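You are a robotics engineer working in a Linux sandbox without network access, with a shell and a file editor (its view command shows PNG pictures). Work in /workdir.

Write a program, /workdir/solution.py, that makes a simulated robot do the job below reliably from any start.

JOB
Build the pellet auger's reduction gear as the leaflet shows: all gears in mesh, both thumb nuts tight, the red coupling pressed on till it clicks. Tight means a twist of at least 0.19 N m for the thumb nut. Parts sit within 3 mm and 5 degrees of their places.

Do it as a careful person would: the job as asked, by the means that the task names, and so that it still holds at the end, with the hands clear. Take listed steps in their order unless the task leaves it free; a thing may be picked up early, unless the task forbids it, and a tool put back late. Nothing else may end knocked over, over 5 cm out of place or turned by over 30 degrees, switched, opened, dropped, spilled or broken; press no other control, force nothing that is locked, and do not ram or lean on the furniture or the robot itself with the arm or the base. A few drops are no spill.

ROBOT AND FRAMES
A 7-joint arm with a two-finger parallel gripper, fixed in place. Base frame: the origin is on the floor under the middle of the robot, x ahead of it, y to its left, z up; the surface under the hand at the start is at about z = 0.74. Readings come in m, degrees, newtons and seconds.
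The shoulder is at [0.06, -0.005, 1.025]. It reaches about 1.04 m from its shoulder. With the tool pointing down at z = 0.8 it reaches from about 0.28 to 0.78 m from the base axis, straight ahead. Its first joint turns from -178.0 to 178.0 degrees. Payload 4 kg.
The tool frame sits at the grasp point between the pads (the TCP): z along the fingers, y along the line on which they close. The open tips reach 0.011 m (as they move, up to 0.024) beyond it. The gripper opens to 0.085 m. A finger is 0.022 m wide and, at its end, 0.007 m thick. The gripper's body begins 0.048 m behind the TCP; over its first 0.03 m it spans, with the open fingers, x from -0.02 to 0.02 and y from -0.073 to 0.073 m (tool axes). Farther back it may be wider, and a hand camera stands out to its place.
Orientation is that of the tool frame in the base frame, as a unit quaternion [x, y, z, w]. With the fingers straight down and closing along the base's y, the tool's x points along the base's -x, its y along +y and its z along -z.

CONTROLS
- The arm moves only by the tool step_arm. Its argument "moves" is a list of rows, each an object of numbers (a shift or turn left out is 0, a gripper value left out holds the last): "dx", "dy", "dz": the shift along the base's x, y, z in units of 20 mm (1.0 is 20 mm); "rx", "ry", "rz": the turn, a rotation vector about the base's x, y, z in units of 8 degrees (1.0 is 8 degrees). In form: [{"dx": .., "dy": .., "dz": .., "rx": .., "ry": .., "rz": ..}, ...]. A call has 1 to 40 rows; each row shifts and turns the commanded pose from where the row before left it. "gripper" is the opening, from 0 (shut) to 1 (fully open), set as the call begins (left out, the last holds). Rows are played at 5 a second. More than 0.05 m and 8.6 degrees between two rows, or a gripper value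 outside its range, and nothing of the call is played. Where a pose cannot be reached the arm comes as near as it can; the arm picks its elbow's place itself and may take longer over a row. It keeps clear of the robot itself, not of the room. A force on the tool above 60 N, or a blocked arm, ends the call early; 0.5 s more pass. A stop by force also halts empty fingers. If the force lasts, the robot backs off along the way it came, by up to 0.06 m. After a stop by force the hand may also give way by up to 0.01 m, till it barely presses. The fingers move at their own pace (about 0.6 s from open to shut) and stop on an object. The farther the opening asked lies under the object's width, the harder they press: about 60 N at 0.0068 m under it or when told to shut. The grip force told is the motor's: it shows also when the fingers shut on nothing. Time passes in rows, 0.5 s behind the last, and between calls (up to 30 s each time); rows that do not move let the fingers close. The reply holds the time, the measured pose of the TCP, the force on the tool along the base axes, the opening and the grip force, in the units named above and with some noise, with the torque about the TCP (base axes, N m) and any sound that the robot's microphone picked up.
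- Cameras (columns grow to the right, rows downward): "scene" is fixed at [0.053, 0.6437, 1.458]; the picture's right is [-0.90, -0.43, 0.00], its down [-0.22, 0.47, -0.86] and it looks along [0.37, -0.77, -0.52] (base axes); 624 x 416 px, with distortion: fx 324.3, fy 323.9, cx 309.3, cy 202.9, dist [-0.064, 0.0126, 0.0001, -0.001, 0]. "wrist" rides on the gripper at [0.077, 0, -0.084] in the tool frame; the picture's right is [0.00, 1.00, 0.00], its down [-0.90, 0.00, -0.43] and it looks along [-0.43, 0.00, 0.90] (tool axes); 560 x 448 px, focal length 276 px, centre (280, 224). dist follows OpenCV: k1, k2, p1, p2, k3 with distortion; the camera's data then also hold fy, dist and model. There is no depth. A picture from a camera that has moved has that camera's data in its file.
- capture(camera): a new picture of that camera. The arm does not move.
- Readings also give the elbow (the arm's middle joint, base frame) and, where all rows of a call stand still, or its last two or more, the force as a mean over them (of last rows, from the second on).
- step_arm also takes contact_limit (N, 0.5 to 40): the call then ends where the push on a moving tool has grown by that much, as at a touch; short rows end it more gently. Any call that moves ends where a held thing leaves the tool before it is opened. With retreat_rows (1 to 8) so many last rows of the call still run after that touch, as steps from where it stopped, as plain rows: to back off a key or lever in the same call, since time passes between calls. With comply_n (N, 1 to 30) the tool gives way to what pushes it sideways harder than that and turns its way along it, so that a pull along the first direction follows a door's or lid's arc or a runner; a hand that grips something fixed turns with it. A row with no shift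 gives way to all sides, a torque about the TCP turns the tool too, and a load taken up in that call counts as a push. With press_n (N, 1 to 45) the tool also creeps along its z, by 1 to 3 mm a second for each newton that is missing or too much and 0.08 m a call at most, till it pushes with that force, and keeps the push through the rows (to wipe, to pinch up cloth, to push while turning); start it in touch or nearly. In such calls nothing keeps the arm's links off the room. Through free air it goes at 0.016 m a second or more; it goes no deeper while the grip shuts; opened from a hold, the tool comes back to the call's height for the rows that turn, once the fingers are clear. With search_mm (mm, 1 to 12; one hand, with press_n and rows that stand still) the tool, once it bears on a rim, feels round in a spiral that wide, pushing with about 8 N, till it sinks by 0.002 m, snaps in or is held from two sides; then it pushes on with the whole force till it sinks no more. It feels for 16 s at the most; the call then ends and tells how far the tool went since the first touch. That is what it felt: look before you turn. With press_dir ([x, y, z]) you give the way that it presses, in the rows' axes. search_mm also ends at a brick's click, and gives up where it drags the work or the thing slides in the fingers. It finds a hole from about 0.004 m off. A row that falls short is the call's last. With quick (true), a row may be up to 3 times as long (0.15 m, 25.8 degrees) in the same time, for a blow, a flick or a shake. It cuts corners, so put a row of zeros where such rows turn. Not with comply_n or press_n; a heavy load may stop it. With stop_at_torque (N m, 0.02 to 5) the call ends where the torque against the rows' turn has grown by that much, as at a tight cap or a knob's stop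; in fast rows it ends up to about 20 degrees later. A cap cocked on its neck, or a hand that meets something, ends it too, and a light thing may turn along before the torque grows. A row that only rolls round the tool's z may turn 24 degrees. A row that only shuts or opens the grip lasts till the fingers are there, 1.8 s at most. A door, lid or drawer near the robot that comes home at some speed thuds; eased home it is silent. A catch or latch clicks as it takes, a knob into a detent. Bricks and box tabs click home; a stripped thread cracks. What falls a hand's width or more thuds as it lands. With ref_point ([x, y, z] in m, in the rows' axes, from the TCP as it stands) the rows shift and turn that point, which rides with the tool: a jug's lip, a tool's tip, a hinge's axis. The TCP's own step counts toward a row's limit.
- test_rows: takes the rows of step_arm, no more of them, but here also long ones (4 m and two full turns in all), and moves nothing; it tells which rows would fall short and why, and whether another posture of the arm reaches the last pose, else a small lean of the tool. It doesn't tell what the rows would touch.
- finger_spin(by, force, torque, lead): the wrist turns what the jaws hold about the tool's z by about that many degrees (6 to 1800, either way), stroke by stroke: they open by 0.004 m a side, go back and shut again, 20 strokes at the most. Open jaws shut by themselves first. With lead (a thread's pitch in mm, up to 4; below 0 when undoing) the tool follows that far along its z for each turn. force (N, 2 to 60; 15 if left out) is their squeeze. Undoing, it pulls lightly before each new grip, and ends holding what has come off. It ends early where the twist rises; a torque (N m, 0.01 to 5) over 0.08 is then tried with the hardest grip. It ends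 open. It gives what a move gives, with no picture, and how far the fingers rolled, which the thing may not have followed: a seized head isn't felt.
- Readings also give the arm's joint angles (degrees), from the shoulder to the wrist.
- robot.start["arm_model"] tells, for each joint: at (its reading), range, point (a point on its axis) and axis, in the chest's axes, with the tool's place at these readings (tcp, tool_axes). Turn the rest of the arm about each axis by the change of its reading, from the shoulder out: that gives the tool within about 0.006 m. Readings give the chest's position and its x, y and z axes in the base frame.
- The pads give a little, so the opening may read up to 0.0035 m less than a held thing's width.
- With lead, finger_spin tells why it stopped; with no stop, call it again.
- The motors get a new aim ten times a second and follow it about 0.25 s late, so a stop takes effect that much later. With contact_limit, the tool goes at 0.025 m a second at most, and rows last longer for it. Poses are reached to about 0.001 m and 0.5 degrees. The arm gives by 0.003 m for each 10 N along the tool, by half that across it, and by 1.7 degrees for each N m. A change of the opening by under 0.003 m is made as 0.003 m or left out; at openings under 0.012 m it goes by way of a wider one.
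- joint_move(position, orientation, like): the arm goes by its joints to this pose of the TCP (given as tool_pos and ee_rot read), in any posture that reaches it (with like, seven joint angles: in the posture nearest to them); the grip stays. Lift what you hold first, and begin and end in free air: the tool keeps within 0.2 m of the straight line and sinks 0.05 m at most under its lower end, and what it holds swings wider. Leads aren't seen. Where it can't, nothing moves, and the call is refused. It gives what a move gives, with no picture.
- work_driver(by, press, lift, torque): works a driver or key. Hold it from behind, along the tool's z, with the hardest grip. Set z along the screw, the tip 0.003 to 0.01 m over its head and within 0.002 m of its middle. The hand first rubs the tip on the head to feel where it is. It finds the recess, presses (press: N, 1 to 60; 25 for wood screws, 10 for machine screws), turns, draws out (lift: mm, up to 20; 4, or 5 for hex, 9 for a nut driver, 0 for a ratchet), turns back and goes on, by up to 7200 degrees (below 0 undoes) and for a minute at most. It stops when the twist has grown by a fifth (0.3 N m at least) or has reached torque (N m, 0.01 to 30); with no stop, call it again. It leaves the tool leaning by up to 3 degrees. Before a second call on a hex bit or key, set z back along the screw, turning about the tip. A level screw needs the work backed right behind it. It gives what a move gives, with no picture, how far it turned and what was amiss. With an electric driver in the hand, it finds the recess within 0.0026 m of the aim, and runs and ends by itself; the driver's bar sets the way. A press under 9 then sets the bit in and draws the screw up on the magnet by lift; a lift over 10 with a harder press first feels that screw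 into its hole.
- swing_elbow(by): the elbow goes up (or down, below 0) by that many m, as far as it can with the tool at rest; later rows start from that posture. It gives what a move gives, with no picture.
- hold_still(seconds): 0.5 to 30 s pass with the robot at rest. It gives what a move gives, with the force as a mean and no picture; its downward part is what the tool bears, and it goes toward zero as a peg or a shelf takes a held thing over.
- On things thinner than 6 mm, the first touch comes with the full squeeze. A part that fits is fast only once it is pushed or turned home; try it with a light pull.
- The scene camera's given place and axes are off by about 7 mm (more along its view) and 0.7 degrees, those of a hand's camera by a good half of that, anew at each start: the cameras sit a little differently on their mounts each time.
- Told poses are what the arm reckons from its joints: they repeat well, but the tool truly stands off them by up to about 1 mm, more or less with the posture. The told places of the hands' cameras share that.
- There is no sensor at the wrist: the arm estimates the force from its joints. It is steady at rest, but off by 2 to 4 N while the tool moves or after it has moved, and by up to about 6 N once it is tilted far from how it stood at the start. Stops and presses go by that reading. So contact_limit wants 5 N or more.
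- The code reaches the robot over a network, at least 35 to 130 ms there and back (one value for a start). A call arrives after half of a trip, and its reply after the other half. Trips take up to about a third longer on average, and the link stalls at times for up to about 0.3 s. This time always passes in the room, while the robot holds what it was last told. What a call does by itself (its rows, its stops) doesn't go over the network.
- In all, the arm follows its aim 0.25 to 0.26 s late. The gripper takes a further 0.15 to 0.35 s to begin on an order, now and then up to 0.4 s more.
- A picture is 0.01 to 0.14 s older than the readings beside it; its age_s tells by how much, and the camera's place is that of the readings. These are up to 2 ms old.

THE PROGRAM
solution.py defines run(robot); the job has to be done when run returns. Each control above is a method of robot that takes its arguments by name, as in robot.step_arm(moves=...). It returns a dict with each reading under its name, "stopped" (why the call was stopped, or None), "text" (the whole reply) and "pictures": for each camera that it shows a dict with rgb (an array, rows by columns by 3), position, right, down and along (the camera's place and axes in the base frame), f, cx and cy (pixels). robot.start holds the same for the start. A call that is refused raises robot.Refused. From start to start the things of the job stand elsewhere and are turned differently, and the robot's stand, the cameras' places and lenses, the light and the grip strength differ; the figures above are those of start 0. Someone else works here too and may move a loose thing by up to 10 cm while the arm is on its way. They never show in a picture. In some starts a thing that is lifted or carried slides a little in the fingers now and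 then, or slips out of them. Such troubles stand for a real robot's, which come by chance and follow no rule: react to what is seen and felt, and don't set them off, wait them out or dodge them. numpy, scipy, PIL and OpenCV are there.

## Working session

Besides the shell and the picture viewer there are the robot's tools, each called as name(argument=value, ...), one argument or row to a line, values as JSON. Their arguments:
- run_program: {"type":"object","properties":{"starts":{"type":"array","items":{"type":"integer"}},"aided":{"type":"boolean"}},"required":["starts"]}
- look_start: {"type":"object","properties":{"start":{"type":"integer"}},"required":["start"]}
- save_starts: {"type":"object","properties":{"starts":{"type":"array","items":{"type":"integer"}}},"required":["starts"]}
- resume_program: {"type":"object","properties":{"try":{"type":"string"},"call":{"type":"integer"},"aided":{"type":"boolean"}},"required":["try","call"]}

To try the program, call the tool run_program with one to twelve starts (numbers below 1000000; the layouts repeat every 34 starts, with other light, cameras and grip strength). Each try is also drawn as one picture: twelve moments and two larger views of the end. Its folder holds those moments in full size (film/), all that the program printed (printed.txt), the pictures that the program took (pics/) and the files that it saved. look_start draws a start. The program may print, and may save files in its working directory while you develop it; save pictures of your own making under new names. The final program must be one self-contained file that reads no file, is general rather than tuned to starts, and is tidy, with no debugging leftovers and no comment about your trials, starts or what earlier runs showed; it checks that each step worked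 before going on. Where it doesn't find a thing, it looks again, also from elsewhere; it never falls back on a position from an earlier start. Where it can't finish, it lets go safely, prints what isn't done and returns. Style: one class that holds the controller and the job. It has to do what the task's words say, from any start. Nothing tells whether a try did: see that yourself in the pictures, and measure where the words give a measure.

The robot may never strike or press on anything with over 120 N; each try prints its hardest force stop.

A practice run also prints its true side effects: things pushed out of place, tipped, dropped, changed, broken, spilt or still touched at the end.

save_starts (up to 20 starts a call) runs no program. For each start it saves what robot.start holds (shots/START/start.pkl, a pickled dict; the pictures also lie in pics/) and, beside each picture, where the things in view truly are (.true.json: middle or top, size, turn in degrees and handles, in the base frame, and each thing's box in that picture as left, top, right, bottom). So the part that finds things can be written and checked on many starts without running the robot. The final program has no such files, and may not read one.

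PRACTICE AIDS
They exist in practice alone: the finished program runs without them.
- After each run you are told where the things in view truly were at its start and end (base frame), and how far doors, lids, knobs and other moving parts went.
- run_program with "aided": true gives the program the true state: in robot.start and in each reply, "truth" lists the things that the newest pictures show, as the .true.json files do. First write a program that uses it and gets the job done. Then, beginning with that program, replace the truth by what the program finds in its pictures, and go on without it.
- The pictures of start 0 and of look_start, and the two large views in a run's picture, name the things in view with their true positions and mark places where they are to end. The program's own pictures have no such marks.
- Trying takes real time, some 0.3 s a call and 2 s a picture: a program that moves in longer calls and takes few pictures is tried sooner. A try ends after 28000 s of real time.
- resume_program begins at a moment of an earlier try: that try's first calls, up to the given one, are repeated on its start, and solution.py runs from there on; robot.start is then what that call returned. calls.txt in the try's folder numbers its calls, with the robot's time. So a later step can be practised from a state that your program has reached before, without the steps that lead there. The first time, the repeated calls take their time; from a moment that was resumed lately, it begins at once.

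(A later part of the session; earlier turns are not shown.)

```bash
cd /workdir && sed -n 1,420p src/job.py
```

```text
# ------------------------------------------------------------------------------------------------
# The job
# ------------------------------------------------------------------------------------------------

def step(kind, x, seat, mouth, skew, fall, shaft=0, teeth=0, tight=False):
    """A step of the leaflet; lengths are in mm, in the frame of the base.

    The part goes in at x. Its underside meets its hole or shaft at the height mouth and ends at
    seat; at the height teeth, a gear's teeth meet its neighbour's. It may be held up to skew
    degrees off its axis and let go up to fall above its seat. shaft is the width of what stands
    out of it then; tight tells that it has to be pressed on.
    """
    return Record(kind=kind, x=x, seat=seat, mouth=mouth, skew=skew, fall=fall, shaft=shaft,
                  teeth=teeth, tight=tight)


STEPS = [
    step('pin', -19.2, 6, 16, 50, 1),
    step('pin', 19.2, 6, 16, 50, 1),
    step('bearing', -57.5, 11, 16, 0, 2.7, tight=True),
    step('bearing', 57.5, 11, 16, 0, 2.7, tight=True),
    step('short spacer', 19.2, 16, 63, 50, 38, shaft=8),
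    step('wheel', -57.5, 10.5, 19, 50, 1),
    step('double gear', -19.2, 16, 63, 30, 1, shaft=8, teeth=29),
    step('short spacer', -19.2, 43, 63, 50, 12, shaft=8),
    step('double gear', 19.2, 29, 63, 30, 1, shaft=8, teeth=41),
    step('long spacer', -111, 16, 79, 50, 45, shaft=8),
    step('long spacer', 111, 16, 79, 50, 45, shaft=8),
    step('pinion', 57.5, 11.5, 19, 50, 1, teeth=22.5),
    step('plate', 0, 57, 79, 20, 1),
    step('bearing', -57.5, 62, 87, 0, 6, shaft=9.7, tight=True),
    step('bearing', 57.5, 62, 81.5, 0, 6, shaft=9.7, tight=True),
    step('nut', -111, 67, 79, 0, 1),
    step('nut', 111, 67, 79, 0, 1),
    step('coupling', -57.5, 72.5, 87, 0, 1, tight=True),
]
ATTEMPTS = 10
LONGEST_JOB = 7000
NUT_TORQUE = 0.28
# The tries at pressing a part home: the force, and how far the hand works to and fro (m).
PUSHES = ((38, 0), (38, 0.0015), (52, 0.0015), (52, 0.0025))
FULL_OPENING = 0.085
CAMERA = np.array([0.077, 0, -0.085])
WORK_MIDDLE, WORK_HALF = (0.4, 0.15), 0.85
# The rings of a survey: the camera's distance, height and tilt, and its azimuths about the base.
RINGS = ((0.34, 1.04, 8, range(-60, 61, 24)), (0.46, 1.06, 20, range(60, -61, -24)),
         (0.60, 1.06, 20, range(-60, 61, 20)), (0.72, 1.13, 30, range(55, -56, -22)))


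class Setback(Exception):
    """An attempt has gone wrong; the message says what was seen or felt."""


class GearJob:
    """The controller of the arm, what is known of the table, and the job."""

    def __init__(self, robot):
        self.robot = robot
        self.mount = np.zeros(6)
        self.tone = self.base = self.leaflet = self.floor_plan = None
        self.fixtures, self.loose, self.phantoms, self.tried = [], [], [], []
        self.done = 0
        self.held = None
        self.clicked = False
        self.note(robot.start)
        self.aim = self.tool

    # The arm ------------------------------------------------------------------------------------

    def note(self, reply):
        self.tool = pose(reply['tool_pos'], Rotation.from_quat(reply['ee_rot']).as_matrix())
        self.time, self.opening, self.joints = reply['time'], reply['gripper_width'], reply['joint angles']
        self.force = np.array(reply.get('mean force', reply['ft_force']))
        self.stopped = reply['stopped'] or ''
        self.clicked |= any(sound in reply['text'] for sound in ('click', 'snap'))

    def call(self, name, **arguments):
        """Runs a control, and checks that a held part is still held as it was."""
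        try:
            self.note(getattr(self.robot, name)(**arguments))
        except self.robot.Refused as refusal:
            raise Setback(f'{name} was refused: {refusal}') from refusal
        self.aim = self.tool
        if self.held and ('left the tool' in self.stopped or self.opening < self.held.width - 0.004):
            raise Setback(f'the {self.held.kind} slipped from the fingers')

    def follow(self, poses, stride=0.04, still=0, **options):
        """Moves the tool in straight lines through poses; a stop ends it."""
        rows, last = [], self.aim
        for goal in poses:
            shift = goal.p - last.p
            spin = Rotation.from_matrix(goal.R @ last.R.T).as_rotvec(degrees=True)
            count = int(max(np.linalg.norm(shift) / stride, np.linalg.norm(spin) / 8.4)) + 1
            values = (np.r_[shift / 0.02, spin / 8] / count).tolist()
            rows += [dict(zip(('dx', 'dy', 'dz', 'rx', 'ry', 'rz'), values))] * count
            last = goal
        rows += [{'dz': 0}] * still
        for first in range(0, len(rows), 40):
            self.call('step_arm', moves=rows[first:first + 40], **options)
            if self.stopped:
                return
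        if self.is_at(last, 0.0012, 1):
            self.aim = pose(0.7 * last.p + 0.3 * self.tool.p, self.tool.R)

    def is_at(self, goal, shift, degrees):
        return (np.linalg.norm(goal.p - self.tool.p) < shift
                and np.degrees(Rotation.from_matrix(goal.R @ self.tool.R.T).magnitude()) < degrees)

    def grip(self, opening):
        self.follow([], still=1, gripper=min(1, opening / FULL_OPENING))

    def rise(self, by, **options):
        self.follow([raised(self.aim, by)], **{'stride': 0.015, **options})

    def touch(self, goal, stride=0.0025, limit=6):
        """Moves gently toward a goal; tells whether something was touched."""
        self.follow([goal], stride, contact_limit=limit)
        return bool(self.stopped)

    def travel(self, goal, opening=None, exact=True):
        """Goes to a pose over everything that is known; if not exact, as near above it as is clear."""
        options = {} if opening is None else {'gripper': min(1, opening / FULL_OPENING)}
        if abs(self.joints[2]) > 55 or abs(self.joints[4]) > 115:
            self.unwind(bearing_of(self.tool.p)[1])
        leaning = exact and angle(goal.R[:, 2], -UP) > 25
        self.lift_elbow(leaning)
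        points = hand_points(round(max(self.opening, opening or 0) / MM))
        if self.held:
            points = np.vstack([points, spread(self.held, skin(self.held.kind)[::7])])
        ground = self.ground(0.016)
        if not exact:
            goal = raised(goal, max(0, clash(ground, spread(goal, points)) + 0.012))
        poses = route(self.aim, self.joints[4] + self.joints[6], goal, points, ground)
        self.follow(poses, 0.033 if self.held else 0.045, still=2, **options)
        self.lift_elbow(leaning and not self.stopped)
        for _ in range(2):
            if exact and not self.stopped and self.is_at(goal, 0.03, 15) and not self.is_at(goal, 0.002, 1.5):
                self.follow([goal], 0.015, still=2)
        if self.stopped:
            raise Setback(f'the arm was stopped on its way: {self.stopped}')
        if exact and not self.is_at(goal, 0.004, 3):
            raise Setback('the arm fell short of a pose')

    def lift_elbow(self, needed=True):
        """Brings the elbow back over the arm, where the plans expect it."""
        if needed and abs(self.joints[2]) > 18:
            self.call('swing_elbow', by=0.3)

    def unwind(self, azimuth):
        """Brings the arm, high over the table, into its plain posture.

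        Where a joint at its end bars the way up, the hand first turns toward plumb.
        """
        for _ in range(6):
            self.rise(max(0, 1.0 - self.tool.p[2]), stride=0.03)
            if self.tool.p[2] > 0.99:
                break
            self.lift_elbow()
            out, toward = bearing_of(self.tool.p)
            shift = turn('z', toward) @ [np.clip(0.5 - out, -0.03, 0.03) * (self.tool.p[2] > 0.86), 0, 0.005]
            lean = Rotation.align_vectors(-UP, self.tool.R[:, 2])[0].as_rotvec()
            self.follow([pose(self.tool.p + shift, Rotation.from_rotvec(lean / 3).as_matrix() @ self.tool.R)])
        with suppress(self.robot.Refused):
            self.note(self.robot.joint_move(
                position=(SHOULDER + turn('z', azimuth) @ [0.45, 0, 0]).tolist(),
                orientation=Rotation.from_matrix(pointing(azimuth, 0)).as_quat().tolist(),
                like=[-azimuth, 15, 0, 95, 0, 70, 0]))
        self.aim = self.tool

    def push(self, lowest, most, sway=0):
        """Presses straight down till the force is most or the tool is at the height lowest.

        The arm gives way sideways under the load; each short stroke takes that back. With sway,
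        the strokes work to and fro by so much, to free what jams. Gives the height reached.
        """
        line, rest, sent, level = self.tool.p, self.force, np.zeros(3), self.tool.p[2]
        for count in range(40):
            load = self.force - rest
            if load[2] > most or level < lowest:
                break
            side = line - self.tool.p + 0.00015 * np.sign(load) * np.maximum(abs(load) - 2, 0)
            stroke = np.r_[np.clip(0.8 * side[:2], -0.002, 0.002),
                           -np.clip(0.0003 * (most + 1 - load[2]), 0.0005, 0.0012 if sway else 0.0025)]
            stroke += turn('z', 120 * count)[0] * sway
            sent += stroke
            self.call('step_arm', moves=[dict(zip(('dx', 'dy', 'dz'), (stroke / 0.02).tolist())), {'dz': 0}])
            level = min(level, self.tool.p[2])
            if self.stopped:
                return level
        self.aim = pose(line + sent, self.tool.R)
        self.follow([pose([*line[:2], level + 0.0005], self.tool.R)], 0.004, still=1)
        return level

    # What is known ------------------------------------------------------------------------------

    def slot(self, task, z=None):
        """A step's part on the base: in its seat, or at height z above it."""
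        return thing(task.kind, local(self.base, task.x, 0, task.seat if z is None else z), self.base.R)

    def assembly(self):
        return [self.base] + [self.slot(task) for task in STEPS[:self.done]] if self.base else []

    def known(self, but=None):
        return self.assembly() + self.fixtures + [part for part in self.loose if part is not but]

    def ground(self, margin, but=None):
        if self.floor_plan is None:
            self.floor_plan = patch(WORK_MIDDLE, WORK_HALF, 0.002, self.leaflet)
        return relief(self.floor_plan, self.known(but), margin)

    def missing(self):
        needed = Counter(task.kind for task in STEPS[self.done:])
        return list((needed - Counter(part.kind for part in self.loose)).elements())

    def forget(self, parts):
        self.loose = [part for part in self.loose if not any(part is other for other in parts)]

    # Looking ------------------------------------------------------------------------------------

    def look(self):
        picture = self.robot.capture(camera='wrist')['pictures']['wrist']
        return make_view(picture, self.tool, self.opening, self.mount)

    def look_from(self, tools):
        """Views from poses of the tool, with the hand open."""
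        views = []
        for tool in tools:
            self.travel(tool, FULL_OPENING, exact=False)
            views.append(self.look())
        if self.base is None:
            self.tone = find_tone(views)
        for view in views:
            read_view(view, self.tone)
        return views

    def look_round(self, rings, azimuth):
        return self.look_from(
            pose(SHOULDER * [1, 1, 0] + turn('z', azimuth + a) @ ([out, 0, z] - pointing(0, tilt) @ CAMERA),
                 pointing(azimuth + a, tilt)) for out, z, tilt, azimuths in rings for a in azimuths)

    def look_at(self, point, away=0.115, sides=((0, -0.06), (0, 0.06))):
        """Views of a point from some way off, shifted out and sideways."""
        out, azimuth = bearing_of(point)
        axes = pointing(azimuth, np.clip((out - 0.55) * 110, 0, 35))
        tools = [pose(point - axes[:, 2] * away + turn('z', azimuth) @ [max(ahead - 0.02, 0.23 - out), side, 0],
                      axes) for ahead, side in sides]
        if np.linalg.norm(tools[0].p - self.tool.p) > np.linalg.norm(tools[-1].p - self.tool.p):
            tools.reverse()
        return self.look_from(tools)

    def explain(self, views):
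        for view in views:
            paint(view, sheet_of(self.leaflet) + self.known())

    def find_base(self, views, area):
        """Finds the base afresh, with whatever is already built on it."""
        for view in views:
            paint(view, sheet_of(self.leaflet))
        for base in find_slabs('base', views, area):
            near = nearest_views(views, base.p, 8)
            if near and refine(base, near, FLAT, reaches=(12, 8, 6, 4, 3, 2, 1.5, 1)).match > 0.2:
                if face_label(base, near):
                    self.base = base
                    return True
        return False

    def check_base(self, views, others=()):
        """Corrects the base's place by new views; False if it isn't where it was."""
        base = thing('base', self.base.p, self.base.R)
        refine(base, views, FLAT * [0.3, 0.3, 1, 1, 1, 0.3], self.assembly()[1:] + list(others),
               reaches=(6, 4, 3, 2, 1.5, 1))
        if base.match > 0.3:
            self.base = base
        return base.match > 0.3

    def check_plate(self, views, point):
        """Corrects the place of a loose plate near a point, if the views show enough of it."""
        for plate in self.loose:
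            if plate.kind == 'plate' and np.linalg.norm(plate.p - point) < 0.2:
                seen = refine(thing('plate', plate.p, plate.R), views, FLAT, self.known(but=plate),
                              reaches=(10, 8, 6, 4, 3, 2, 1.5, 1))
                if seen.match > 0.45:
                    plate.p, plate.R = seen.p, seen.R

    def find_missing(self, views, area, hints=(), least=SURE):
        if 'plate' in self.missing():
            self.explain(views)
            ground = relief(area, self.fixtures, area.step)
            self.loose += [bed_down(plate, ground) for plate in find_plate(views, area, self.known())]
        self.explain(views)
        wanted = [kind for kind in self.missing() if kind != 'plate']
        self.loose += find_parts(wanted, views, area, self.known(), hints, least)

    def survey(self, shift=0):
        """Looks over the whole table and finds everything on it anew."""
        whole = patch(WORK_MIDDLE, WORK_HALF, 0.005, self.leaflet)
        first, views = self.base is None, []
        if first:
            views = self.look_round([(0.55, 1.1, 15, (-10, 20, 50))], shift)
            if not self.find_base(views, whole):
                raise Setback('the base is not in sight')
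        views += self.look_round(RINGS, bearing_of(self.base.p)[1] + shift)
        self.leaflet, self.floor_plan = find_leaflet(views, whole) or self.leaflet, None
        whole = patch(WORK_MIDDLE, WORK_HALF, 0.005, self.leaflet)
        if first:
            self.calibrate(views)
        elif not self.check_base(nearest_views(views, self.base.p, 6)):
            self.find_base(views, whole)
        hints, self.fixtures, self.loose = [part for part in self.loose if part.kind != 'plate'], [], []
        self.explain(views)
        for board in find_slabs('board', views, whole, 2):
            refine(board, nearest_views(views, board.p, 8), FLAT, reaches=(8, 6, 4, 3, 2, 1.5, 1))
            self.fixtures += [board] + find_fixtures(board, views)
        for holder in self.fixtures:
            if holder.kind == 'pin holder' and 'pin' in self.missing():
                self.loose += find_pin(holder, views)
        area = patch(WORK_MIDDLE, WORK_HALF, 0.003, self.leaflet)
        area.free &= hull(area, self.known(), self.leaflet, 0.3 if shift else 0.13)
        for place in self.phantoms:
            row, column = cell(area, place)
            area.free[row - 4:row + 5, column - 4:column + 5] = False
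        self.find_missing(views, area, hints, LIKELY)

    def calibrate(self, views):
        """Finds how the camera sits on the hand, from views of the base from all sides."""
        out, azimuth = bearing_of(self.base.p)
        over = SHOULDER * [1, 1, 0] + turn('z', azimuth) @ [min(out - 0.04, 0.62), 0, 0.905]
        views += self.look_from(pose(over, pointing(azimuth + roll, tilt))
                                for roll, tilt in ((100, 0), (50, 20), (-50, -15), (-100, 0)))
        refine(self.base, nearest_views(views, self.base.p, 10), FLAT,
               reaches=(12, 8, 6, 4, 3, 2, 1.5, 1, 1), mount=self.mount)
        for view in views:
            place_view(view, self.mount)

    def inspect(self, part):
        """Looks closely at a part and its neighbours; gives the part as it lies now, or None."""
        centre = middle(part)
        if part.kind == 'plate':
            views = self.look_at(centre, 0.17, ((0, -0.1), (0.05, 0), (0, 0.1)))
            near = [other for other in self.loose if np.linalg.norm(middle(other) - centre) < 0.15]
        else:
            views = self.look_at(centre)
            near = [other for other in self.loose if np.linalg.norm(middle(other) - centre) < 0.06
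                    and other.kind != 'plate']
            self.check_plate(views, centre)
        self.forget(near)
        for holder in self.fixtures:
            if holder.kind == 'pin holder' and any(
                    other.kind == 'pin' and np.linalg.norm(other.p - holder.p) < 0.006 for other in near):
                self.loose += find_pin(holder, views)
        self.find_missing(views, patch(centre, 0.2 if part.kind == 'plate' else 0.13, 0.002, self.leaflet),
                          [other for other in near if other.kind != 'plate'])
        again = [other for other in self.loose if other.kind == part.kind
                 and np.linalg.norm(middle(other) - centre) < 0.03]
        if not again:
            self.phantoms.append(centre)
            return None
        part = min(again, key=lambda other: np.linalg.norm(middle(other) - centre))
        return part if part.kind == 'plate' else self.study(part, views)

    def study(self, part, views):
        """Makes sure of a round part's pose; a tilted one is looked at from two more sides."""
        if not is_plumb(part):
            views = views + self.look_at(middle(part), sides=((-0.055, 0), (0.06, 0)))
        self.forget([part])
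        ground = relief(patch(part.p, 0.1, 0.002), self.known(), 0.002)
        if not is_plumb(part):
            self.explain(views)
            axes = [part.R @ turn('z', around) @ turn('y', 28) @ UP for around in range(0, 360, 45)]
            if abs(part.R[2, 2]) < 0.6:
                axes += [turn('z', around)[0] for around in range(0, 360, 30)]
            part = settle([swung(part, axis) for axis in [*axes, -part.R[:, 2], part.R[:, 2]]],
                          views, self.known(), ground)
        self.loose.append(bed_down(part, ground))
        return part

    def search_near(self, point):
        """Looks from higher up at everything round a point."""
        point = np.r_[point[:2], TABLE + 0.02]
        views = self.look_at(point, 0.2, ((-0.05, -0.12), (0.06, -0.04), (-0.05, 0.04), (0.06, 0.12)))
        area = patch(point, 0.26, 0.003, self.leaflet)
        if np.linalg.norm(self.base.p - point) < 0.2 and not self.check_base(views):
            self.find_base(views, area)
        self.check_plate(views, point)
        self.find_missing(views, area, least=LIKELY)

    def search(self, kind):
        """Surveys the table from other places till a part shows; it may be under the plate."""
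        for shift in (10, -8, 4):
            self.survey(shift)
            if any(part.kind == kind for part in self.loose):
                return
            self.phantoms = []
            for plate in [part for part in self.loose if part.kind == 'plate']:
                self.uncover(plate)
                if any(part.kind == kind for part in self.loose):
                    return
        raise Setback(f'no {kind} is in sight')

    def choose(self, kind):
        """A part of a kind, looked at closely; one that lies on the base or the plate comes first."""
        self.forget([part for part in self.loose if part.kind == kind
                     and sum(np.linalg.norm(middle(part) - place) < 0.012 for place in self.phantoms) > 1])
        for _ in range(6):
            if not any(part.kind == kind for part in self.loose):
                self.search(kind)
            slabs = [self.base] + [part for part in self.loose if part.kind == 'plate']
            part = min((part for part in self.loose if part.kind == kind), key=lambda part: (
                not any(lies_on(part, slab) for slab in slabs), np.linalg.norm(part.p - self.base.p)))
            seen = self.inspect(part)
            if seen:
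                return seen
            if kind in self.missing():
                self.search_near(part.p)
        raise Setback(f'no {kind} is where it seemed to be')

    # Picking up and setting down ----------------------------------------------------------------
```

```bash
cd /workdir && sed -n 420,742p src/job.py
```

```text
    def plan(self, part, goals, skew, fall):
        others = self.ground(0.002, but=part), self.ground(0.006, but=part)
        return plan_carry(part, goals, (self.ground(0.002), others[1]), others, skew, fall, self.tried)

    def pick(self, part, plan):
        """Takes a part with the planned grip, after a last look from just above it."""
        self.tried += [plan.tool, tool_for(plan.goal, plan.held)]
        top = spread(part, skin(part.kind))[:, 2].max()
        hover = max(0.03, top + 0.012 - spread(plan.tool, UP * 0.024)[2])
        self.travel(raised(plan.tool, hover), plan.held.width + ROOM)
        others = [other for other in self.known(but=part) if np.linalg.norm(other.p - part.p) < 0.2]
        seen = refine(thing(part.kind, part.p, part.R), [self.look()], [0.001, 0.001] + [1e-4] * 4, others,
                      reaches=(3, 2, 1.5, 1))
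        shift = middle(seen) - middle(part)
        self.forget([part])
        if seen.match < 0.2 or np.linalg.norm(shift) > 0.004:
            self.phantoms.append(middle(part))
            raise Setback(f'the {part.kind} is no longer where it was')
        grasp = pose(plan.tool.p + shift, plan.tool.R)
        self.follow([raised(grasp, hover - 0.004)])
        if self.touch(grasp, 0.005, 8) and self.tool.p[2] > grasp.p[2] + 0.0015:
            raise Setback(f'the hand met something on its way to the {part.kind}')
        self.follow([grasp], still=1)
        short = (grasp.p - self.tool.p) @ grasp.R * [1, 0, 1]
        self.grip(0)
        if abs(self.opening - plan.held.width) > 0.003:
            self.phantoms.append(middle(part))
            raise Setback(f'the fingers did not close on the {part.kind}')
        self.held = Record(**{**vars(plan.held), 'p': plan.held.p + short})
        self.held.imprint = imprint(self.held, self.look(), self.tool)
        self.rise(0.02, stride=0.005)
        self.rise(0.025, still=1)
        self.held = fit_held(self.held, self.look(), self.tool)

    def let_go(self):
        """Opens the fingers where they are and takes them straight up."""
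        width, self.held = self.opening, None
        self.grip(width + 0.008)

    def set_down(self, goal):
        """Sets the held part down by touch; gives it as it should then lie."""
        self.travel(raised(tool_for(goal, self.held), 0.025))
        self.held = fit_held(self.held, self.look(), self.tool)
        tool = tool_for(goal, self.held)
        self.follow([raised(tool, 0.008)], 0.01)
        self.touch(raised(tool, -0.008), 0.002, 5)
        part = carried(self.tool, self.held)
        self.let_go()
        self.rise(0.02, stride=0.006)
        self.loose.append(part)
        return part

    def set_aside(self, part, avoid=()):
        """Moves a part to a free spot, as nearly upright as one carry can make it."""
        ground = relief(self.floor_plan, self.known(but=part) + list(avoid), 0.004)
        goals = rest_goals(part, ground, hull(ground, self.known(but=part)[:1] + self.fixtures, self.leaflet, 0))
        plan = self.plan(part, goals, 180, 0.003)
        if plan:
            self.pick(part, plan)
            return self.set_down(plan.goal)
        return None

    def clear(self, parts):
        """Moves parts out of the way; tells whether there were any."""
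        for part in parts:
            part = self.inspect(part) if any(part is other for other in self.loose) else None
            if part:
                self.set_aside(part, avoid=[part])
        return bool(parts)

    def uncover(self, plate):
        """Moves the plate off what it may hide, and looks there."""
        self.clear([part for part in self.loose if lies_on(part, plate)])
        self.clear([part for part in self.loose if part.kind == 'plate'])
        self.search_near(plate.p)

    def fetch(self, task):
        """Takes a part for a step, with a grip by which it can be fitted; gives the plan."""
        part, moved = self.choose(task.kind), None
        for _ in range(6):
            slabs = [self.base] + [part] * (task.kind == 'plate')
            if self.clear([other for other in self.loose if other is not part
                           and any(lies_on(other, slab) for slab in slabs)]):
                part = self.choose(task.kind)
                continue
            turns = range(0, 360, 180 if task.kind == 'plate' else 15)
            goals = [Record(p=self.slot(task).p, R=self.base.R @ turn('z', spin), spin=spin, cost=0)
                     for spin in turns]
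            plan = self.plan(part, goals, task.skew, task.fall * MM)
            if plan:
                self.pick(part, plan)
                return plan
            no_room_at_slot = moved and part.R[2, 2] > 0.98
            moved = None if no_room_at_slot else self.set_aside(part)
            if not moved:
                crowded = middle(self.slot(task) if no_room_at_slot else part)
                gaps = [(np.linalg.norm(spread(other, skin(other.kind)) - crowded, axis=1).min(), other)
                        for other in self.loose if other is not part]
                self.clear([other for gap, other in sorted(gaps, key=FIRST)[:1] if gap < 0.13])
            part = (moved and self.inspect(moved)) or self.choose(task.kind)
        raise Setback(f'the {task.kind} cannot be gripped in a way that fits')

    # Fitting ------------------------------------------------------------------------------------

    def over_slot(self, task, plan, z):
        """The tool's pose with the held part's underside at height z over a step's place."""
        return tool_for(pose(self.slot(task, z).p, self.base.R @ turn('z', plan.goal.spin)), self.held)

    def level(self):
        """The height (mm) of the held part's underside in the base's frame."""
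        return (spread(self.tool, self.held.p)[2] - self.base.p[2]) / MM

    def drift(self, task):
        """How far the held part is to the side of a step's place."""
        return (spread(self.tool, self.held.p) - self.slot(task).p) * [1, 1, 0]

    def line_up(self, task, plan):
        """Brings the held part just over its place, correcting both by what the camera sees.

        The plate would hide the base, so it is first held to one side.
        """
        wide = task.kind == 'plate'
        top = max(task.mouth + 8 * wide, task.teeth + 2)
        over = self.over_slot(task, plan, top + 22)
        self.travel(min((pose(over.p + self.base.R[:, 1] * side * wide, over.R) for side in (-0.07, 0.07)),
                        key=strain))
        for z, hidden_by_it in ((top + 7, False), (top + 3, wide)):
            view = self.look()
            self.held = fit_held(self.held, view, self.tool)
            if not hidden_by_it and not self.check_base([view], [carried(self.tool, self.held)]):
                raise Setback('the base is no longer where it was')
            self.follow([self.over_slot(task, plan, z)], 0.012, still=2)

    def feel(self, **options):
        """Presses the held part down lightly, and lets the arm feel for the way in."""
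        self.call('step_arm', moves=[{'dz': 0}] * 8, press_n=9, press_dir=[0, 0, -1], **options)

    def next_tooth(self, degrees):
        """Lifts the held gear off its neighbour's teeth, and turns it about its own axis."""
        lifted = raised(self.aim, 0.0035)
        part = carried(lifted, self.held)
        self.follow([lifted, tool_for(pose(part.p, turn('z', degrees) @ part.R), self.held)])

    def remedies(self, task, z):
        """What to try, in turn, for a part that has stopped at the height z."""
        spiral = partial(self.feel, search_mm=2 if task.seat < 12 and task.tight else 4)
        give_way = partial(self.feel, comply_n=2)
        turns = [partial(self.next_tooth, degrees) for degrees in (11, -22, 16.5, -11, 22)]
        if task.teeth and -2.2 < z - task.teeth < 4:
            return turns + [spiral]
        if z > task.mouth - 4 and task.kind != 'plate':
            return [spiral] + turns[:2] * (task.kind == 'pinion')
        return [give_way, spiral, give_way]

    def lower(self, task, plan):
        """Lowers the held part into its place; tells whether it is far enough in to go on."""
        floor, stuck, remedies = task.seat + plan.lift / MM, np.inf, []
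        enough = task.mouth - 1.5 if task.tight or task.kind == 'nut' else floor + 2.5
        while True:
            self.touch(raised(self.aim, -max(self.level() - floor + 1.5, 10 * (self.force[2] > 4)) * MM))
            if np.linalg.norm(self.drift(task)) > 0.006:
                return False
            if self.level() < enough:
                return True
            if self.level() < stuck - 2:
                stuck, remedies = self.level(), self.remedies(task, self.level())
            if not remedies:
                return stuck < (task.teeth or task.mouth) - 4
            remedies.pop(0)()

    def insert(self, task):
        """Fetches a step's part and puts it in as far as the fingers can follow; gives its height."""
        plan = self.fetch(task)
        for _ in range(3):
            self.line_up(task, plan)
            if self.lower(task, plan):
                break
            self.rise((max(task.mouth, task.teeth) + 12 - self.level()) * MM, stride=0.005)
        else:
            raise Setback(f'the {task.kind} does not go in')
        if task.tight and task.seat > 12:
            self.push(self.over_slot(task, plan, task.seat + plan.lift / MM + 1).p[2], 25)
        self.base = thing('base', self.base.p + self.drift(task), self.base.R)
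        z = self.level()
        self.let_go()
        return z

    def hover(self, task, z, opening):
        """Brings the finger tips, pointing down, to the height z over a step's place."""
        goals = [pose(self.slot(task, z).p + UP * finger_reach(opening), self.base.R @ pointing(spin, 0))
                 for spin in (0, 180)]
        goal = min(goals, key=strain)
        if angle(self.tool.R[:, 2], -UP) < 2 and np.linalg.norm((goal.p - self.tool.p)[:2]) < 0.005:
            goal.R = pointing(heading(self.tool.R[:, 0]), 0)
            self.rise(max(0, goal.p[2] - self.aim.p[2]), stride=0.01)
            self.grip(opening)
            self.follow([goal], 0.01, still=1)
        else:
            self.rise(0.02, stride=0.01)
            self.travel(raised(goal, 0.02))
            self.grip(opening)
            self.follow([goal], 0.01, still=1)

    def press_home(self, task, z, force, sway):
        """Presses a part, now at the height z, down with the finger tips; gives its height after."""
        opening = task.shaft * MM + 0.003 if task.shaft else 0
        self.hover(task, z + height(task.kind) / MM + 6, opening)
        home = self.slot(task).p[2] + height(task.kind) + finger_reach(opening)
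        self.touch(pose([*self.aim.p[:2], home - 0.004], self.aim.R))
        return task.seat + (self.push(home - 0.004, force if task.tight else 20, sway) - home) / MM

    def tighten(self, task):
        """Spins a nut down its stud, till it has twice held the twist."""
        held = 0
        for _ in range(14):
            self.hover(task, task.seat + 6, 0.034)
            self.call('finger_spin', by=900, force=15, torque=NUT_TORQUE, lead=1.25)
            held = held + 1 if 'twist' in self.stopped else 0
            if held == 2:
                return
        raise Setback('the nut does not come tight')

    def seen_height(self, task):
        """The height at which the camera finds a step's part over its place, or None."""
        top = self.slot(task).p[2] + height(task.kind) + finger_reach(self.opening)
        self.travel(pose([*self.aim.p[:2], max(self.aim.p[2], top + 0.025)], self.aim.R), exact=False)
        self.grip(max(0.05, self.opening))
        views = [read_view(self.look(), self.tone)]
        for again in (False, True):
            if again:
                views = self.look_at(middle(self.slot(task)), 0.12)
            self.check_base(views, [self.slot(task)])
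            self.explain(views)
            part = find_on_axis(self.slot(task), task.mouth + 2 - task.seat, views, self.assembly())
            z = (part.p - self.base.p)[2] / MM
            if part.quality > (0.6 if again else 0.9) and (again or z < task.seat + 1.8):
                return z
        return None

    def bring_home(self, task, z):
        """Takes a part that stands at the height z over its place home; tells whether it sits.

        What has to be pressed on is measured by touch, the rest by the camera.
        """
        if task.kind == 'nut':
            self.tighten(task)
        for force, sway in PUSHES:
            if task.tight or (sway and task.kind != 'nut'):
                z = self.press_home(task, z, force, sway)
            if not task.tight:
                z = self.seen_height(task)
            if z is None or z < task.seat - 2.3:
                return False
            if z < task.seat + (1.2 if task.tight else 1.8) and (self.clicked or task.kind != 'coupling'):
                break
        return z < task.seat + 2.2

    def attempt(self, task, again):
        """One attempt at a step. After a setback, the part may lie in its place or near the hand."""
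        if again:
            place, empty = self.tool.p + self.tool.R[:, 2] * 0.02, self.free_hand()
            if empty and self.fixtures and np.linalg.norm((place - self.slot(task).p)[:2]) < 0.12:
                z = self.seen_height(task)
                if z is not None and self.bring_home(task, z):
                    self.forget([part for part in self.loose if np.linalg.norm(part.p - self.slot(task).p) < 0.03])
                    return
            if self.tool.p[2] < place[2] + 0.04:
                self.unwind(bearing_of(place)[1])
            if self.fixtures:
                self.search_near(place)
        if not self.fixtures:
            self.unwind(0)
            self.survey(-15 * again)
        self.clicked = False
        if not self.bring_home(task, self.insert(task)):
            raise Setback(f'the {task.kind} does not sit in its place')

    def free_hand(self):
        """Takes the hand up, or sets a part that it still holds down; tells whether it was empty."""
        held, self.held = self.held, None
        if held:
            self.follow([], still=3)
        if not held or self.opening < 0.004:
            self.grip(self.opening + 0.008)
            self.rise(0.04)
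            return True
        self.held = Record(**{**vars(held), 'width': self.opening})
        self.rise(0.03, stride=0.006)
        part, ground = carried(self.tool, held), self.ground(0.004)
        goals = rest_goals(part, ground, hull(ground, [self.base] + self.fixtures, self.leaflet, 0))
        if not goals:
            raise Setback(f'there is no free spot for the {part.kind}')
        self.set_down(min(goals, key=lambda goal: goal.cost + strain(tool_for(goal, held))))
        return False

    def run(self):
        setbacks = 0
        while self.done < len(STEPS) and setbacks < ATTEMPTS and self.time < LONGEST_JOB:
            try:
                self.attempt(STEPS[self.done], setbacks)
                self.done, self.tried, setbacks = self.done + 1, [], 0
            except Setback as setback:
                print(f'Step {self.done + 1}: {setback}.')
                setbacks += 1
        self.finish()

    def finish(self):
        """Leaves the hand empty and clear of the work, and says how far the job has come."""
        for _ in range(3):
            try:
                self.free_hand()
                azimuth = bearing_of(self.tool.p)[1]
                self.travel(pose(SHOULDER + turn('z', azimuth) @ [0.45, 0, 0], pointing(azimuth, 0)), exact=False)
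                break
            except Setback as setback:
                print(f'While clearing the hand: {setback}.')
        left = [task.kind for task in STEPS[self.done:]]
        print(f'Not fitted: {", ".join(left)}.' if left else 'The reduction gear is built.')


def run(robot):
    GearJob(robot).run()
```

```bash
cd /workdir && cat src/fit.py && cat src/trace.py
```

```text
# ------------------------------------------------------------------------------------------------
# Pictures, and the fit of a shape's edges to them
# ------------------------------------------------------------------------------------------------

ROWS = 380
EDGE = 0.035
MOUNT_SLACK = np.array([0.004] * 3 + [0.008] * 3)
FLAT = np.array([0.01, 0.01, 1e-5, 1e-5, 1e-5, 0.1])
LEVEL = np.array([0.004, 0.004, 0.004, 1e-5, 1e-5, 0.1])
FREE = np.array([0.004, 0.004, 0.004, 0.2, 0.2, 0.1])


def make_view(picture, tool, opening, mount):
    """A wrist picture, taken with the tool at that pose, made ready for measuring."""
    left, _, right = np.linalg.svd(np.c_[picture['right'], picture['down'], picture['along']])
    view = Record(rgb=picture['rgb'][:ROWS], f=picture['f'], cx=picture['cx'], cy=picture['cy'],
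                  told=(np.array(picture['position'], float), left @ right))
    place_view(view, mount)
    view.image = np.sqrt(view.rgb.astype('f4') / 255 + 0.02)
    v, u = np.mgrid[ROWS - 140:ROWS:2, 0:view.rgb.shape[1]:2] + 0.5
    rays, eye = rays_at(view, u.ravel(), v.ravel()) @ tool.R, (view.eye - tool.p) @ tool.R
    depth = np.min([enter_box((box[3:] - box[:3]) / 2, eye - (box[3:] + box[:3]) / 2, rays)[0]
                    for box in hand_boxes(opening)[:-3]], axis=0)
    depth = cv2.erode(np.minimum(depth, 9).reshape(u.shape).astype('f4'), np.ones((3, 3)))
    view.hand = np.zeros(view.rgb.shape[:2], 'f2')
    view.hand[2:, 2:-2] = 9
    view.hand[-140:-2, 2:-2] = depth.repeat(2, 0).repeat(2, 1)[:-2, 2:-2]
    view.hand[-2:] = 0
    return view


def place_view(view, mount):
    """Corrects the told place of the camera by how it sits on its mount: a shift, then a turn."""
    eye, axes = view.told
    view.eye = eye + axes @ mount[:3]
    view.axes = axes @ Rotation.from_rotvec(mount[3:]).as_matrix()


def rays_at(view, u, v):
    return np.c_[(u - view.cx) / view.f, (v - view.cy) / view.f, np.ones(np.size(u))] @ view.axes.T


def project(view, points):
    """Pixel columns and rows of points, and their depth."""
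    x, y, z = np.moveaxis((points - view.eye) @ view.axes, -1, 0)
    z = np.maximum(z, 1e-3)
    return view.cx + view.f * x / z, view.cy + view.f * y / z, z


def pixel(view, u, v):
    """The flat index of the nearest pixel; what lies outside falls on the picture's border."""
    rows, columns = view.hand.shape
    return (np.clip(v + 0.5, 0, rows - 1).astype(int) * columns
            + np.clip(u + 0.5, 0, columns - 1).astype(int))


def in_sight(view, points):
    u, v, z = project(view, points)
    return view.hand.flat[pixel(view, u, v)] > z


def sample(image, u, v):
    return cv2.remap(image, np.atleast_2d(u).astype('f4'), np.atleast_2d(v).astype('f4'),
                     cv2.INTER_LINEAR, borderMode=cv2.BORDER_REPLICATE)


def edge_offsets(view, item, others, reach):
    """How far the picture's edges lie from a thing's, looked for within reach pixels.

    Gives the edge points, the pixels that each gains across its edge per m of shift, the
    offsets and how distinct each edge is (0 to 1).
    """
    eye = (view.eye - item.p) @ item.R
    step = float(np.clip(round(2.2 * np.linalg.norm(eye) / view.f / MM * 2) / 2, 1, 4))
    rows = outline(item.kind, eye, step)
    points, along = item.p + rows[:, :3] @ item.R.T, rows[:, 3:] @ item.R.T
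    seen = in_sight(view, points) & ~hidden(points, view.eye, others)
    points, along = points[seen], along[seen]
    u, v, z = project(view, points)
    if not len(points):
        return points, points, u, u
    right, down, ahead = view.axes.T
    du = (view.f * right - (u - view.cx)[:, None] * ahead) / z[:, None]
    dv = (view.f * down - (v - view.cy)[:, None] * ahead) / z[:, None]
    nu, nv = unit(np.c_[-(dv * along).sum(1), (du * along).sum(1)]).T[:, :, None]
    s = np.arange(-np.ceil(reach) - 1, np.ceil(reach) + 1.1, 0.5)
    strip = sum(sample(view.image, u[:, None] + nu * s + side * nv, v[:, None] + nv * s - side * nu)
                for side in (-0.7, 0.7)) / 2
    slope = np.linalg.norm(strip[:, 2:] - strip[:, :-2], axis=2)
    s, inner = s[2:-2], slope[:, 1:-1]
    sharp = ((inner >= slope[:, :-2]) & (inner > slope[:, 2:])) / (1 + EDGE ** 2 / (inner ** 2 + 1e-9))
    best = (sharp * inner ** 0.3 * np.exp(-(s / reach) ** 2)).argmax(1)
    k = np.arange(len(best))
    a, b, c = slope[k, best], slope[k, best + 1], slope[k, best + 2]
    offset = s[best] + np.clip(0.25 * (a - c) / np.minimum(a - 2 * b + c, -1e-6), -0.3, 0.3)
    return points, nu * du + nv * dv, offset, sharp[k, best]


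def set_teeth(item, views):
    """Spins a gear about its axis so that its teeth lie where the pictures show them."""
    radius, *faces = RIMS[item.kind]
    count, root, _ = TEETH[radius]
    wave = 0
    for view in views:
        z = faces[int((view.eye - item.p) @ item.R[:, 2] > faces[0] * MM)]
        ring = circle(radius, z, 0.7)[:, :3] * MM
        rings = [item.p + (ring * [r / radius, r / radius, 1]) @ item.R.T for r in (radius, root - 1.2)]
        tooth, face = (sample(view.image, *project(view, points)[:2])[0] for points in rings)
        gap = np.linalg.norm(tooth - face, axis=1)
        wave -= (in_sight(view, rings[0]) * (gap - gap.mean())
                 * np.exp(1j * count * np.arctan2(ring[:, 1], ring[:, 0]))).sum()
    item.R = item.R @ turn('z', np.degrees(np.angle(wave)) / count)


def refine(item, views, slack, others=(), reaches=(4, 3, 2, 1.5, 1), frame=np.eye(3), mount=None):
    """Moves a thing till its edges lie on the pictures' edges.

    slack is how far it may be off: three shifts (m) and three turns (rad) along frame's axes.
    If the camera's mount is given, that is fitted too. Sets match, the share of edges found.
    """
    item.match = 0.0
    if not views:
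        return item
    count = 6 if mount is None else 12
    stiffness = np.diag(1 / np.r_[slack, MOUNT_SLACK][:count] ** 2)
    moved = np.zeros(count) if mount is None else np.r_[np.zeros(6), mount]
    for reach in reaches:
        if item.kind in RIMS:
            set_teeth(item, views)
        pivot = middle(item)
        pieces = pieces_of(item)
        rows, offsets, weights = [], [], []
        for view, piece in product(views, pieces):
            blockers = [other for other in [*pieces[2:], *others] if other is not piece]
            points, gain, offset, weight = edge_offsets(view, piece, blockers, reach)
            rows.append(np.c_[gain @ frame, np.cross(points - pivot, gain) @ frame, -gain @ view.axes,
                              -np.cross(points - view.eye, gain) @ view.axes][:, :count])
            offsets.append(offset)
            weights.append(weight)
        rows, offsets, weights = np.vstack(rows), np.hstack(offsets), np.hstack(weights)
        step, scale = np.zeros(count), max(0.5, reach / 2.5)
        for _ in range(4):
            w = weights / (1 + ((offsets - rows @ step) / scale) ** 2) / (2 * scale) ** 2
            normal = rows.T @ (rows * w[:, None]) + stiffness
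            step = np.linalg.solve(normal, rows.T @ (w * offsets) - stiffness @ moved)
        moved += step
        spin = Rotation.from_rotvec(frame @ step[3:6]).as_matrix()
        item.p, item.R = pivot + frame @ step[:3] + spin @ (item.p - pivot), spin @ item.R
        if mount is not None:
            mount[:] = moved[6:]
            for view in views:
                place_view(view, mount)
    item.match = float(weights @ np.exp(-((offsets - rows @ step) / 0.8) ** 2) / (len(weights) + 10))
    return item


def hand_view(view, tool):
    """A view in the frame of the tool, with a map of the edges that run across the picture."""
    gx, gy = ((cv2.Sobel(view.image, -1, dx, 1 - dx, scale=1 / 8) ** 2).sum(2) for dx in (1, 0))
    ridges = np.sqrt(gy / (gx + gy + (0.6 * EDGE) ** 2)) * (gx + gy) ** 0.2
    ridges = cv2.GaussianBlur(ridges, (0, 0), 0.8) - cv2.GaussianBlur(ridges, (0, 0), 2.5)
    return Record(**{**vars(view), 'eye': (view.eye - tool.p) @ tool.R, 'axes': tool.R.T @ view.axes,
                     'ridges': ridges})


def imprint(held, view, tool):
    """How a part looks that has just been gripped: points in its own frame, and the edges there."""
    view = hand_view(view, tool)
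    v, u = np.indices(view.hand.shape).reshape(2, -1)
    rays = rays_at(view, u, v)
    near = np.flatnonzero(np.linalg.norm(np.cross(unit(rays), middle(held) - view.eye), axis=1)
                          < np.linalg.norm(half_size(held.kind)))
    depth = np.full(view.hand.shape, 9, 'f4')
    depth.flat[near] = np.minimum(cast(held.kind, (view.eye - held.p) @ held.R, rays[near] @ held.R)[0], 9)
    depth = cv2.erode(depth, np.ones((5, 1))).ravel()
    on = np.flatnonzero(depth < view.hand.ravel())
    on = on[::len(on) // 6000 * 2 + 1]
    return (view.eye + rays[on] * depth[on, None] - held.p) @ held.R, view.ridges.flat[on]


def fit_held(held, view, tool):
    """A held part's pose in the tool's frame, found by comparing a picture with its imprint.

    One picture hardly tells a shift along the line of sight, so the likeliest move comes first:
    down under its weight. A shift to the side or a swing has to show better than that.
    """
    view, (points, ridges) = hand_view(view, tool), held.imprint
    frame = turn('y', heading(-tool.R[2, [2, 0]]))
    pads, tries = UP * (finger_reach(held.width) - 0.006), []
    shifts = [shift for shift in np.arange(-8, 20, 0.5) if abs(shift) > 1.2]
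    moves = [(0, 0, 0)] + [(0, sunk, 0) for sunk in shifts] + [(aside, 0, 0) for aside in shifts if aside < 8.5]
    arm = bulk(held) - pads
    swings = [swing for swing in (-25, -18, -12, -7, -3, 3, 7, 12, 18, 25)
              if (turn('y', swing) @ arm - arm) @ frame[:, 2] > 0.00007 * abs(swing)]
    moves += product([0], range(-2, 16), swings)
    for aside, sunk, swing in moves:
        spin = turn('y', swing)
        item = Record(**{**vars(held), 'R': spin @ held.R,
                         'p': pads + spin @ (held.p - pads) + frame @ [aside, 0, sunk] * MM})
        places = spread(item, points)
        seen = sample(view.ridges, *project(view, places)[:2])[0] * in_sight(view, places)
        item.match = float(unit(seen) @ unit(ridges))
        doubt = (0.06 * bool(aside or sunk or swing) + 0.004 * abs(sunk) + 0.015 * abs(aside)
                 + 0.06 * bool(aside) + (0.12 + 0.004 * abs(swing)) * bool(swing))
        tries.append((item.match - doubt, item))
    return max(tries, key=FIRST)[1]


# ---- DEV TRACE (not part of the final program) ----
import pickle as _pk, time as _tm, traceback as _tb, resource as _rs
_T = open('trace.txt', 'w'); _V = open('views.pkl', 'wb'); _S = Record(t=0, n=0, depth=0, calls=0, job=None, truth=None)
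np.set_printoptions(precision=4, suppress=True, linewidth=200)
def _f(x):
    if isinstance(x, Record):
        if hasattr(x, 'seat'): return f'<{x.kind} {x.x} {x.seat}>'
        if hasattr(x, 'rgb'): return f'v{x.n}'
        if hasattr(x, 'tool'): return f'<plan c{x.cost:.2f} skew{angle(x.held.R[:,2],-UP):.0f} tilt{angle(x.tool.R[:,2],-UP):.0f} held{np.round(x.held.p*1e3,1)} w{x.held.width*1e3:.0f} lift{x.lift*1e3:.1f} q{np.round(posture(x.tool))} goal{x.goal.p} gt{angle(x.goal.R[:,2],UP):.0f} q{np.round(posture(tool_for(x.goal,x.held)))}>'
        if hasattr(x, 'width'): return f'<held {x.kind} {np.round(x.p*1e3,1)} a{heading(-x.R[[2,0],2]):.1f} m{getattr(x,"match",0):.2f}>'
        if hasattr(x, 'kind'): return f'<{x.kind} {x.p} t{angle(x.R[:,2],UP):.0f}' + (f' y{heading(x.R[:,0]):.1f}' if x.kind in SLABS else '') + ''.join(f' {k[0]}{getattr(x,k):.2f}' for k in ('match', 'quality') if hasattr(x, k)) + '>'
        if hasattr(x, 'p'): return f'<{x.p} y{heading(x.R[:,0]):.0f} t{angle(x.R[:,2],-UP):.0f}>'
        return '<rec>'
    if isinstance(x, (list, tuple)): return '[' + ','.join(map(_f, x[:24])) + ']'
    if isinstance(x, (float, np.floating)): return f'{x:.4g}'
    return str(x)[:200]
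def _w(s): _T.write(f'{_S.t:6.1f} ' + ' ' * _S.depth + s + '\n'); _T.flush()
def _state(j): return dict(base=j.base, loose=list(j.loose), fixtures=j.fixtures, leaflet=j.leaflet, done=j.done, held=j.held, mount=j.mount.copy(), tone=j.tone)
def _wrap(name, owner, show=(), quiet=False):
    f = getattr(owner, name) if owner else globals()[name]
    def g(*a, **k):
        c = _tm.process_time(); args = ' '.join(_f(a[i]) for i in show if i < len(a))
        if not quiet: _w(f'{name} {args}'); _S.depth += 1
        try: r = f(*a, **k)
        except Setback as e:
            if not getattr(e, 'seen', 0): _w(f'!! {e}'); e.seen = 1
            raise
        finally: _S.depth -= not quiet
        c = _tm.process_time() - c
        if quiet or r is not None: _w(f'{name}{" "+args if quiet else ""} -> {_f(r)}' + (f' cpu{c:.1f}' if c > 1 else '') + (f' {_f(_S.job.base)}' if 'base' in name else ''))
        if name in ('survey', 'search_near'): _w(f'loose {_f(_S.job.loose)} missing {_S.job.missing()} mount {_S.job.mount} cpu{c:.1f}')
        return r
    setattr(owner, name, g) if owner else globals().__setitem__(name, g)
for _n, _s in dict(survey=(1,), inspect=(1,), search_near=(1,), search=(1,), pick=(1,), set_down=(1,), set_aside=(1,), line_up=(), lower=(), press_home=(2, 3, 4), tighten=(), study=(1,), seen_height=(), attempt=(1, 2), next_tooth=(1,), free_hand=(), bring_home=(2,), push=(1, 2), unwind=(), uncover=()).items(): _wrap(_n, GearJob, _s)
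for _n, _s in dict(plan=(), check_base=(1,), find_base=()).items(): _wrap(_n, GearJob, _s, True)
for _n, _s in dict(find_parts=(0,), fit_held=(1,), find_on_axis=(2,), find_pin=(), fit_plate=()).items(): _wrap(_n, None, _s, True)
_look = GearJob.look
def _look2(j):
    v = _look(j); v.n = _S.n; _S.n += 1
    _pk.dump(dict(n=v.n, t=_S.t, picture=_S.pic, tool=j.tool, opening=j.opening, state=_state(j), truth=_S.truth), _V); _V.flush()
    _w(f'look v{v.n}'); return v
GearJob.look = _look2
_follow = GearJob.follow
def _follow2(j, poses, *a, **k):
    _S.goal = poses[-1] if len(poses) else None
    try: return _follow(j, poses, *a, **k)
    finally: _S.goal = None
GearJob.follow = _follow2; _S.goal = None
class _Proxy:
    def __init__(s, r): s.r = r; s.start = r.start; s.Refused = r.Refused
    def __getattr__(s, name):
        def g(**k):
            r = getattr(s.r, name)(**k); _S.calls += 1; _S.truth = r.get('truth', _S.truth)
            if name == 'capture': _S.pic = r['pictures']['wrist']; return r
            if r['time'] > DEV_CAP: raise RuntimeError('dev cap')
            _S.t = r['time']; p = np.array(r['tool_pos'])
            ex = [l for l in r['text'].split('\n') if not l.startswith(('time', 'tool_pos', 'ee_rot', 'ft_force', 'torque', 'gripper_w', 'finger_f', 'joint ang', 'elbow', 'chest', 'joints allow', 'taken', 'mean force'))]
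            o = {a: (len(b) if a == 'moves' else round(b, 2) if isinstance(b, float) else b) for a, b in k.items() if a not in ('position', 'orientation', 'like', 'press_dir')}
            e = ''
            if _S.goal: e = f' e{np.round((p-_S.goal.p)*1e3,1)} {np.degrees(Rotation.from_matrix(Rotation.from_quat(r["ee_rot"]).as_matrix()@_S.goal.R.T).magnitude()):.1f}'
            h = _S.job and _S.job.held and _S.job.base
            if h: e += ' L%.1f' % ((p + Rotation.from_quat(r['ee_rot']).as_matrix() @ _S.job.held.p - _S.job.base.p)[2] * 1e3)
            _w(f'.{_S.calls} {name[:5]} {str(o)[1:-1].replace(chr(39),"")} p{p}{e} F{np.round(r.get("mean force", r["ft_force"]),1)} w{r["gripper_width"]} q{np.round(r["joint angles"]).astype(int)} {" | ".join(ex)[:230]}')
            return r
        return g
DEV_CAP = 2300
import fcntl as _fc, ctypes as _ct
def _gate(name):
    f = getattr(GearJob, name)
    def g(*a, **k):
        h = open('/tmp/gear_lock%d' % (os.getpid() % 1 + _lockno()), 'w'); _fc.flock(h, _fc.LOCK_EX)
        try: return f(*a, **k)
        finally: _ct.CDLL('libc.so.6').malloc_trim(0); h.close()
    setattr(GearJob, name, g)
def _lockno():
    me = os.path.basename(os.getcwd()); return sorted(d for d in os.listdir('..') if d[:4] == me[:4]).index(me) % 5
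_gate('survey')
START = int(os.getcwd().split('start')[-1]) if 'start' in os.getcwd() else -1
def run(robot):
    _S.job = j = GearJob(_Proxy(robot)); t = _tm.time()
    try:
        if START in DEV_HOOKS: DEV_HOOKS[START](j)
        elif DEV_STEPS < 0: j.unwind(0); j.survey(); j.look()
        else:
            if DEV_STEPS:
                attempt = j.attempt
                def limited(task, again):
                    if j.done >= DEV_STEPS: raise RuntimeError('dev end')
                    attempt(task, again)
                j.attempt = limited
            j.run()
    except Exception as e: _w(_tb.format_exc()); print(e if 'dev ' in str(e) else _tb.format_exc()[-400:])
    print('sim %.0f real %.0f cpu %.0f MB %.0f' % (_S.t, _tm.time() - t, _tm.process_time(), _rs.getrusage(0).ru_maxrss / 1e3))
DEV_HOOKS = {}
```

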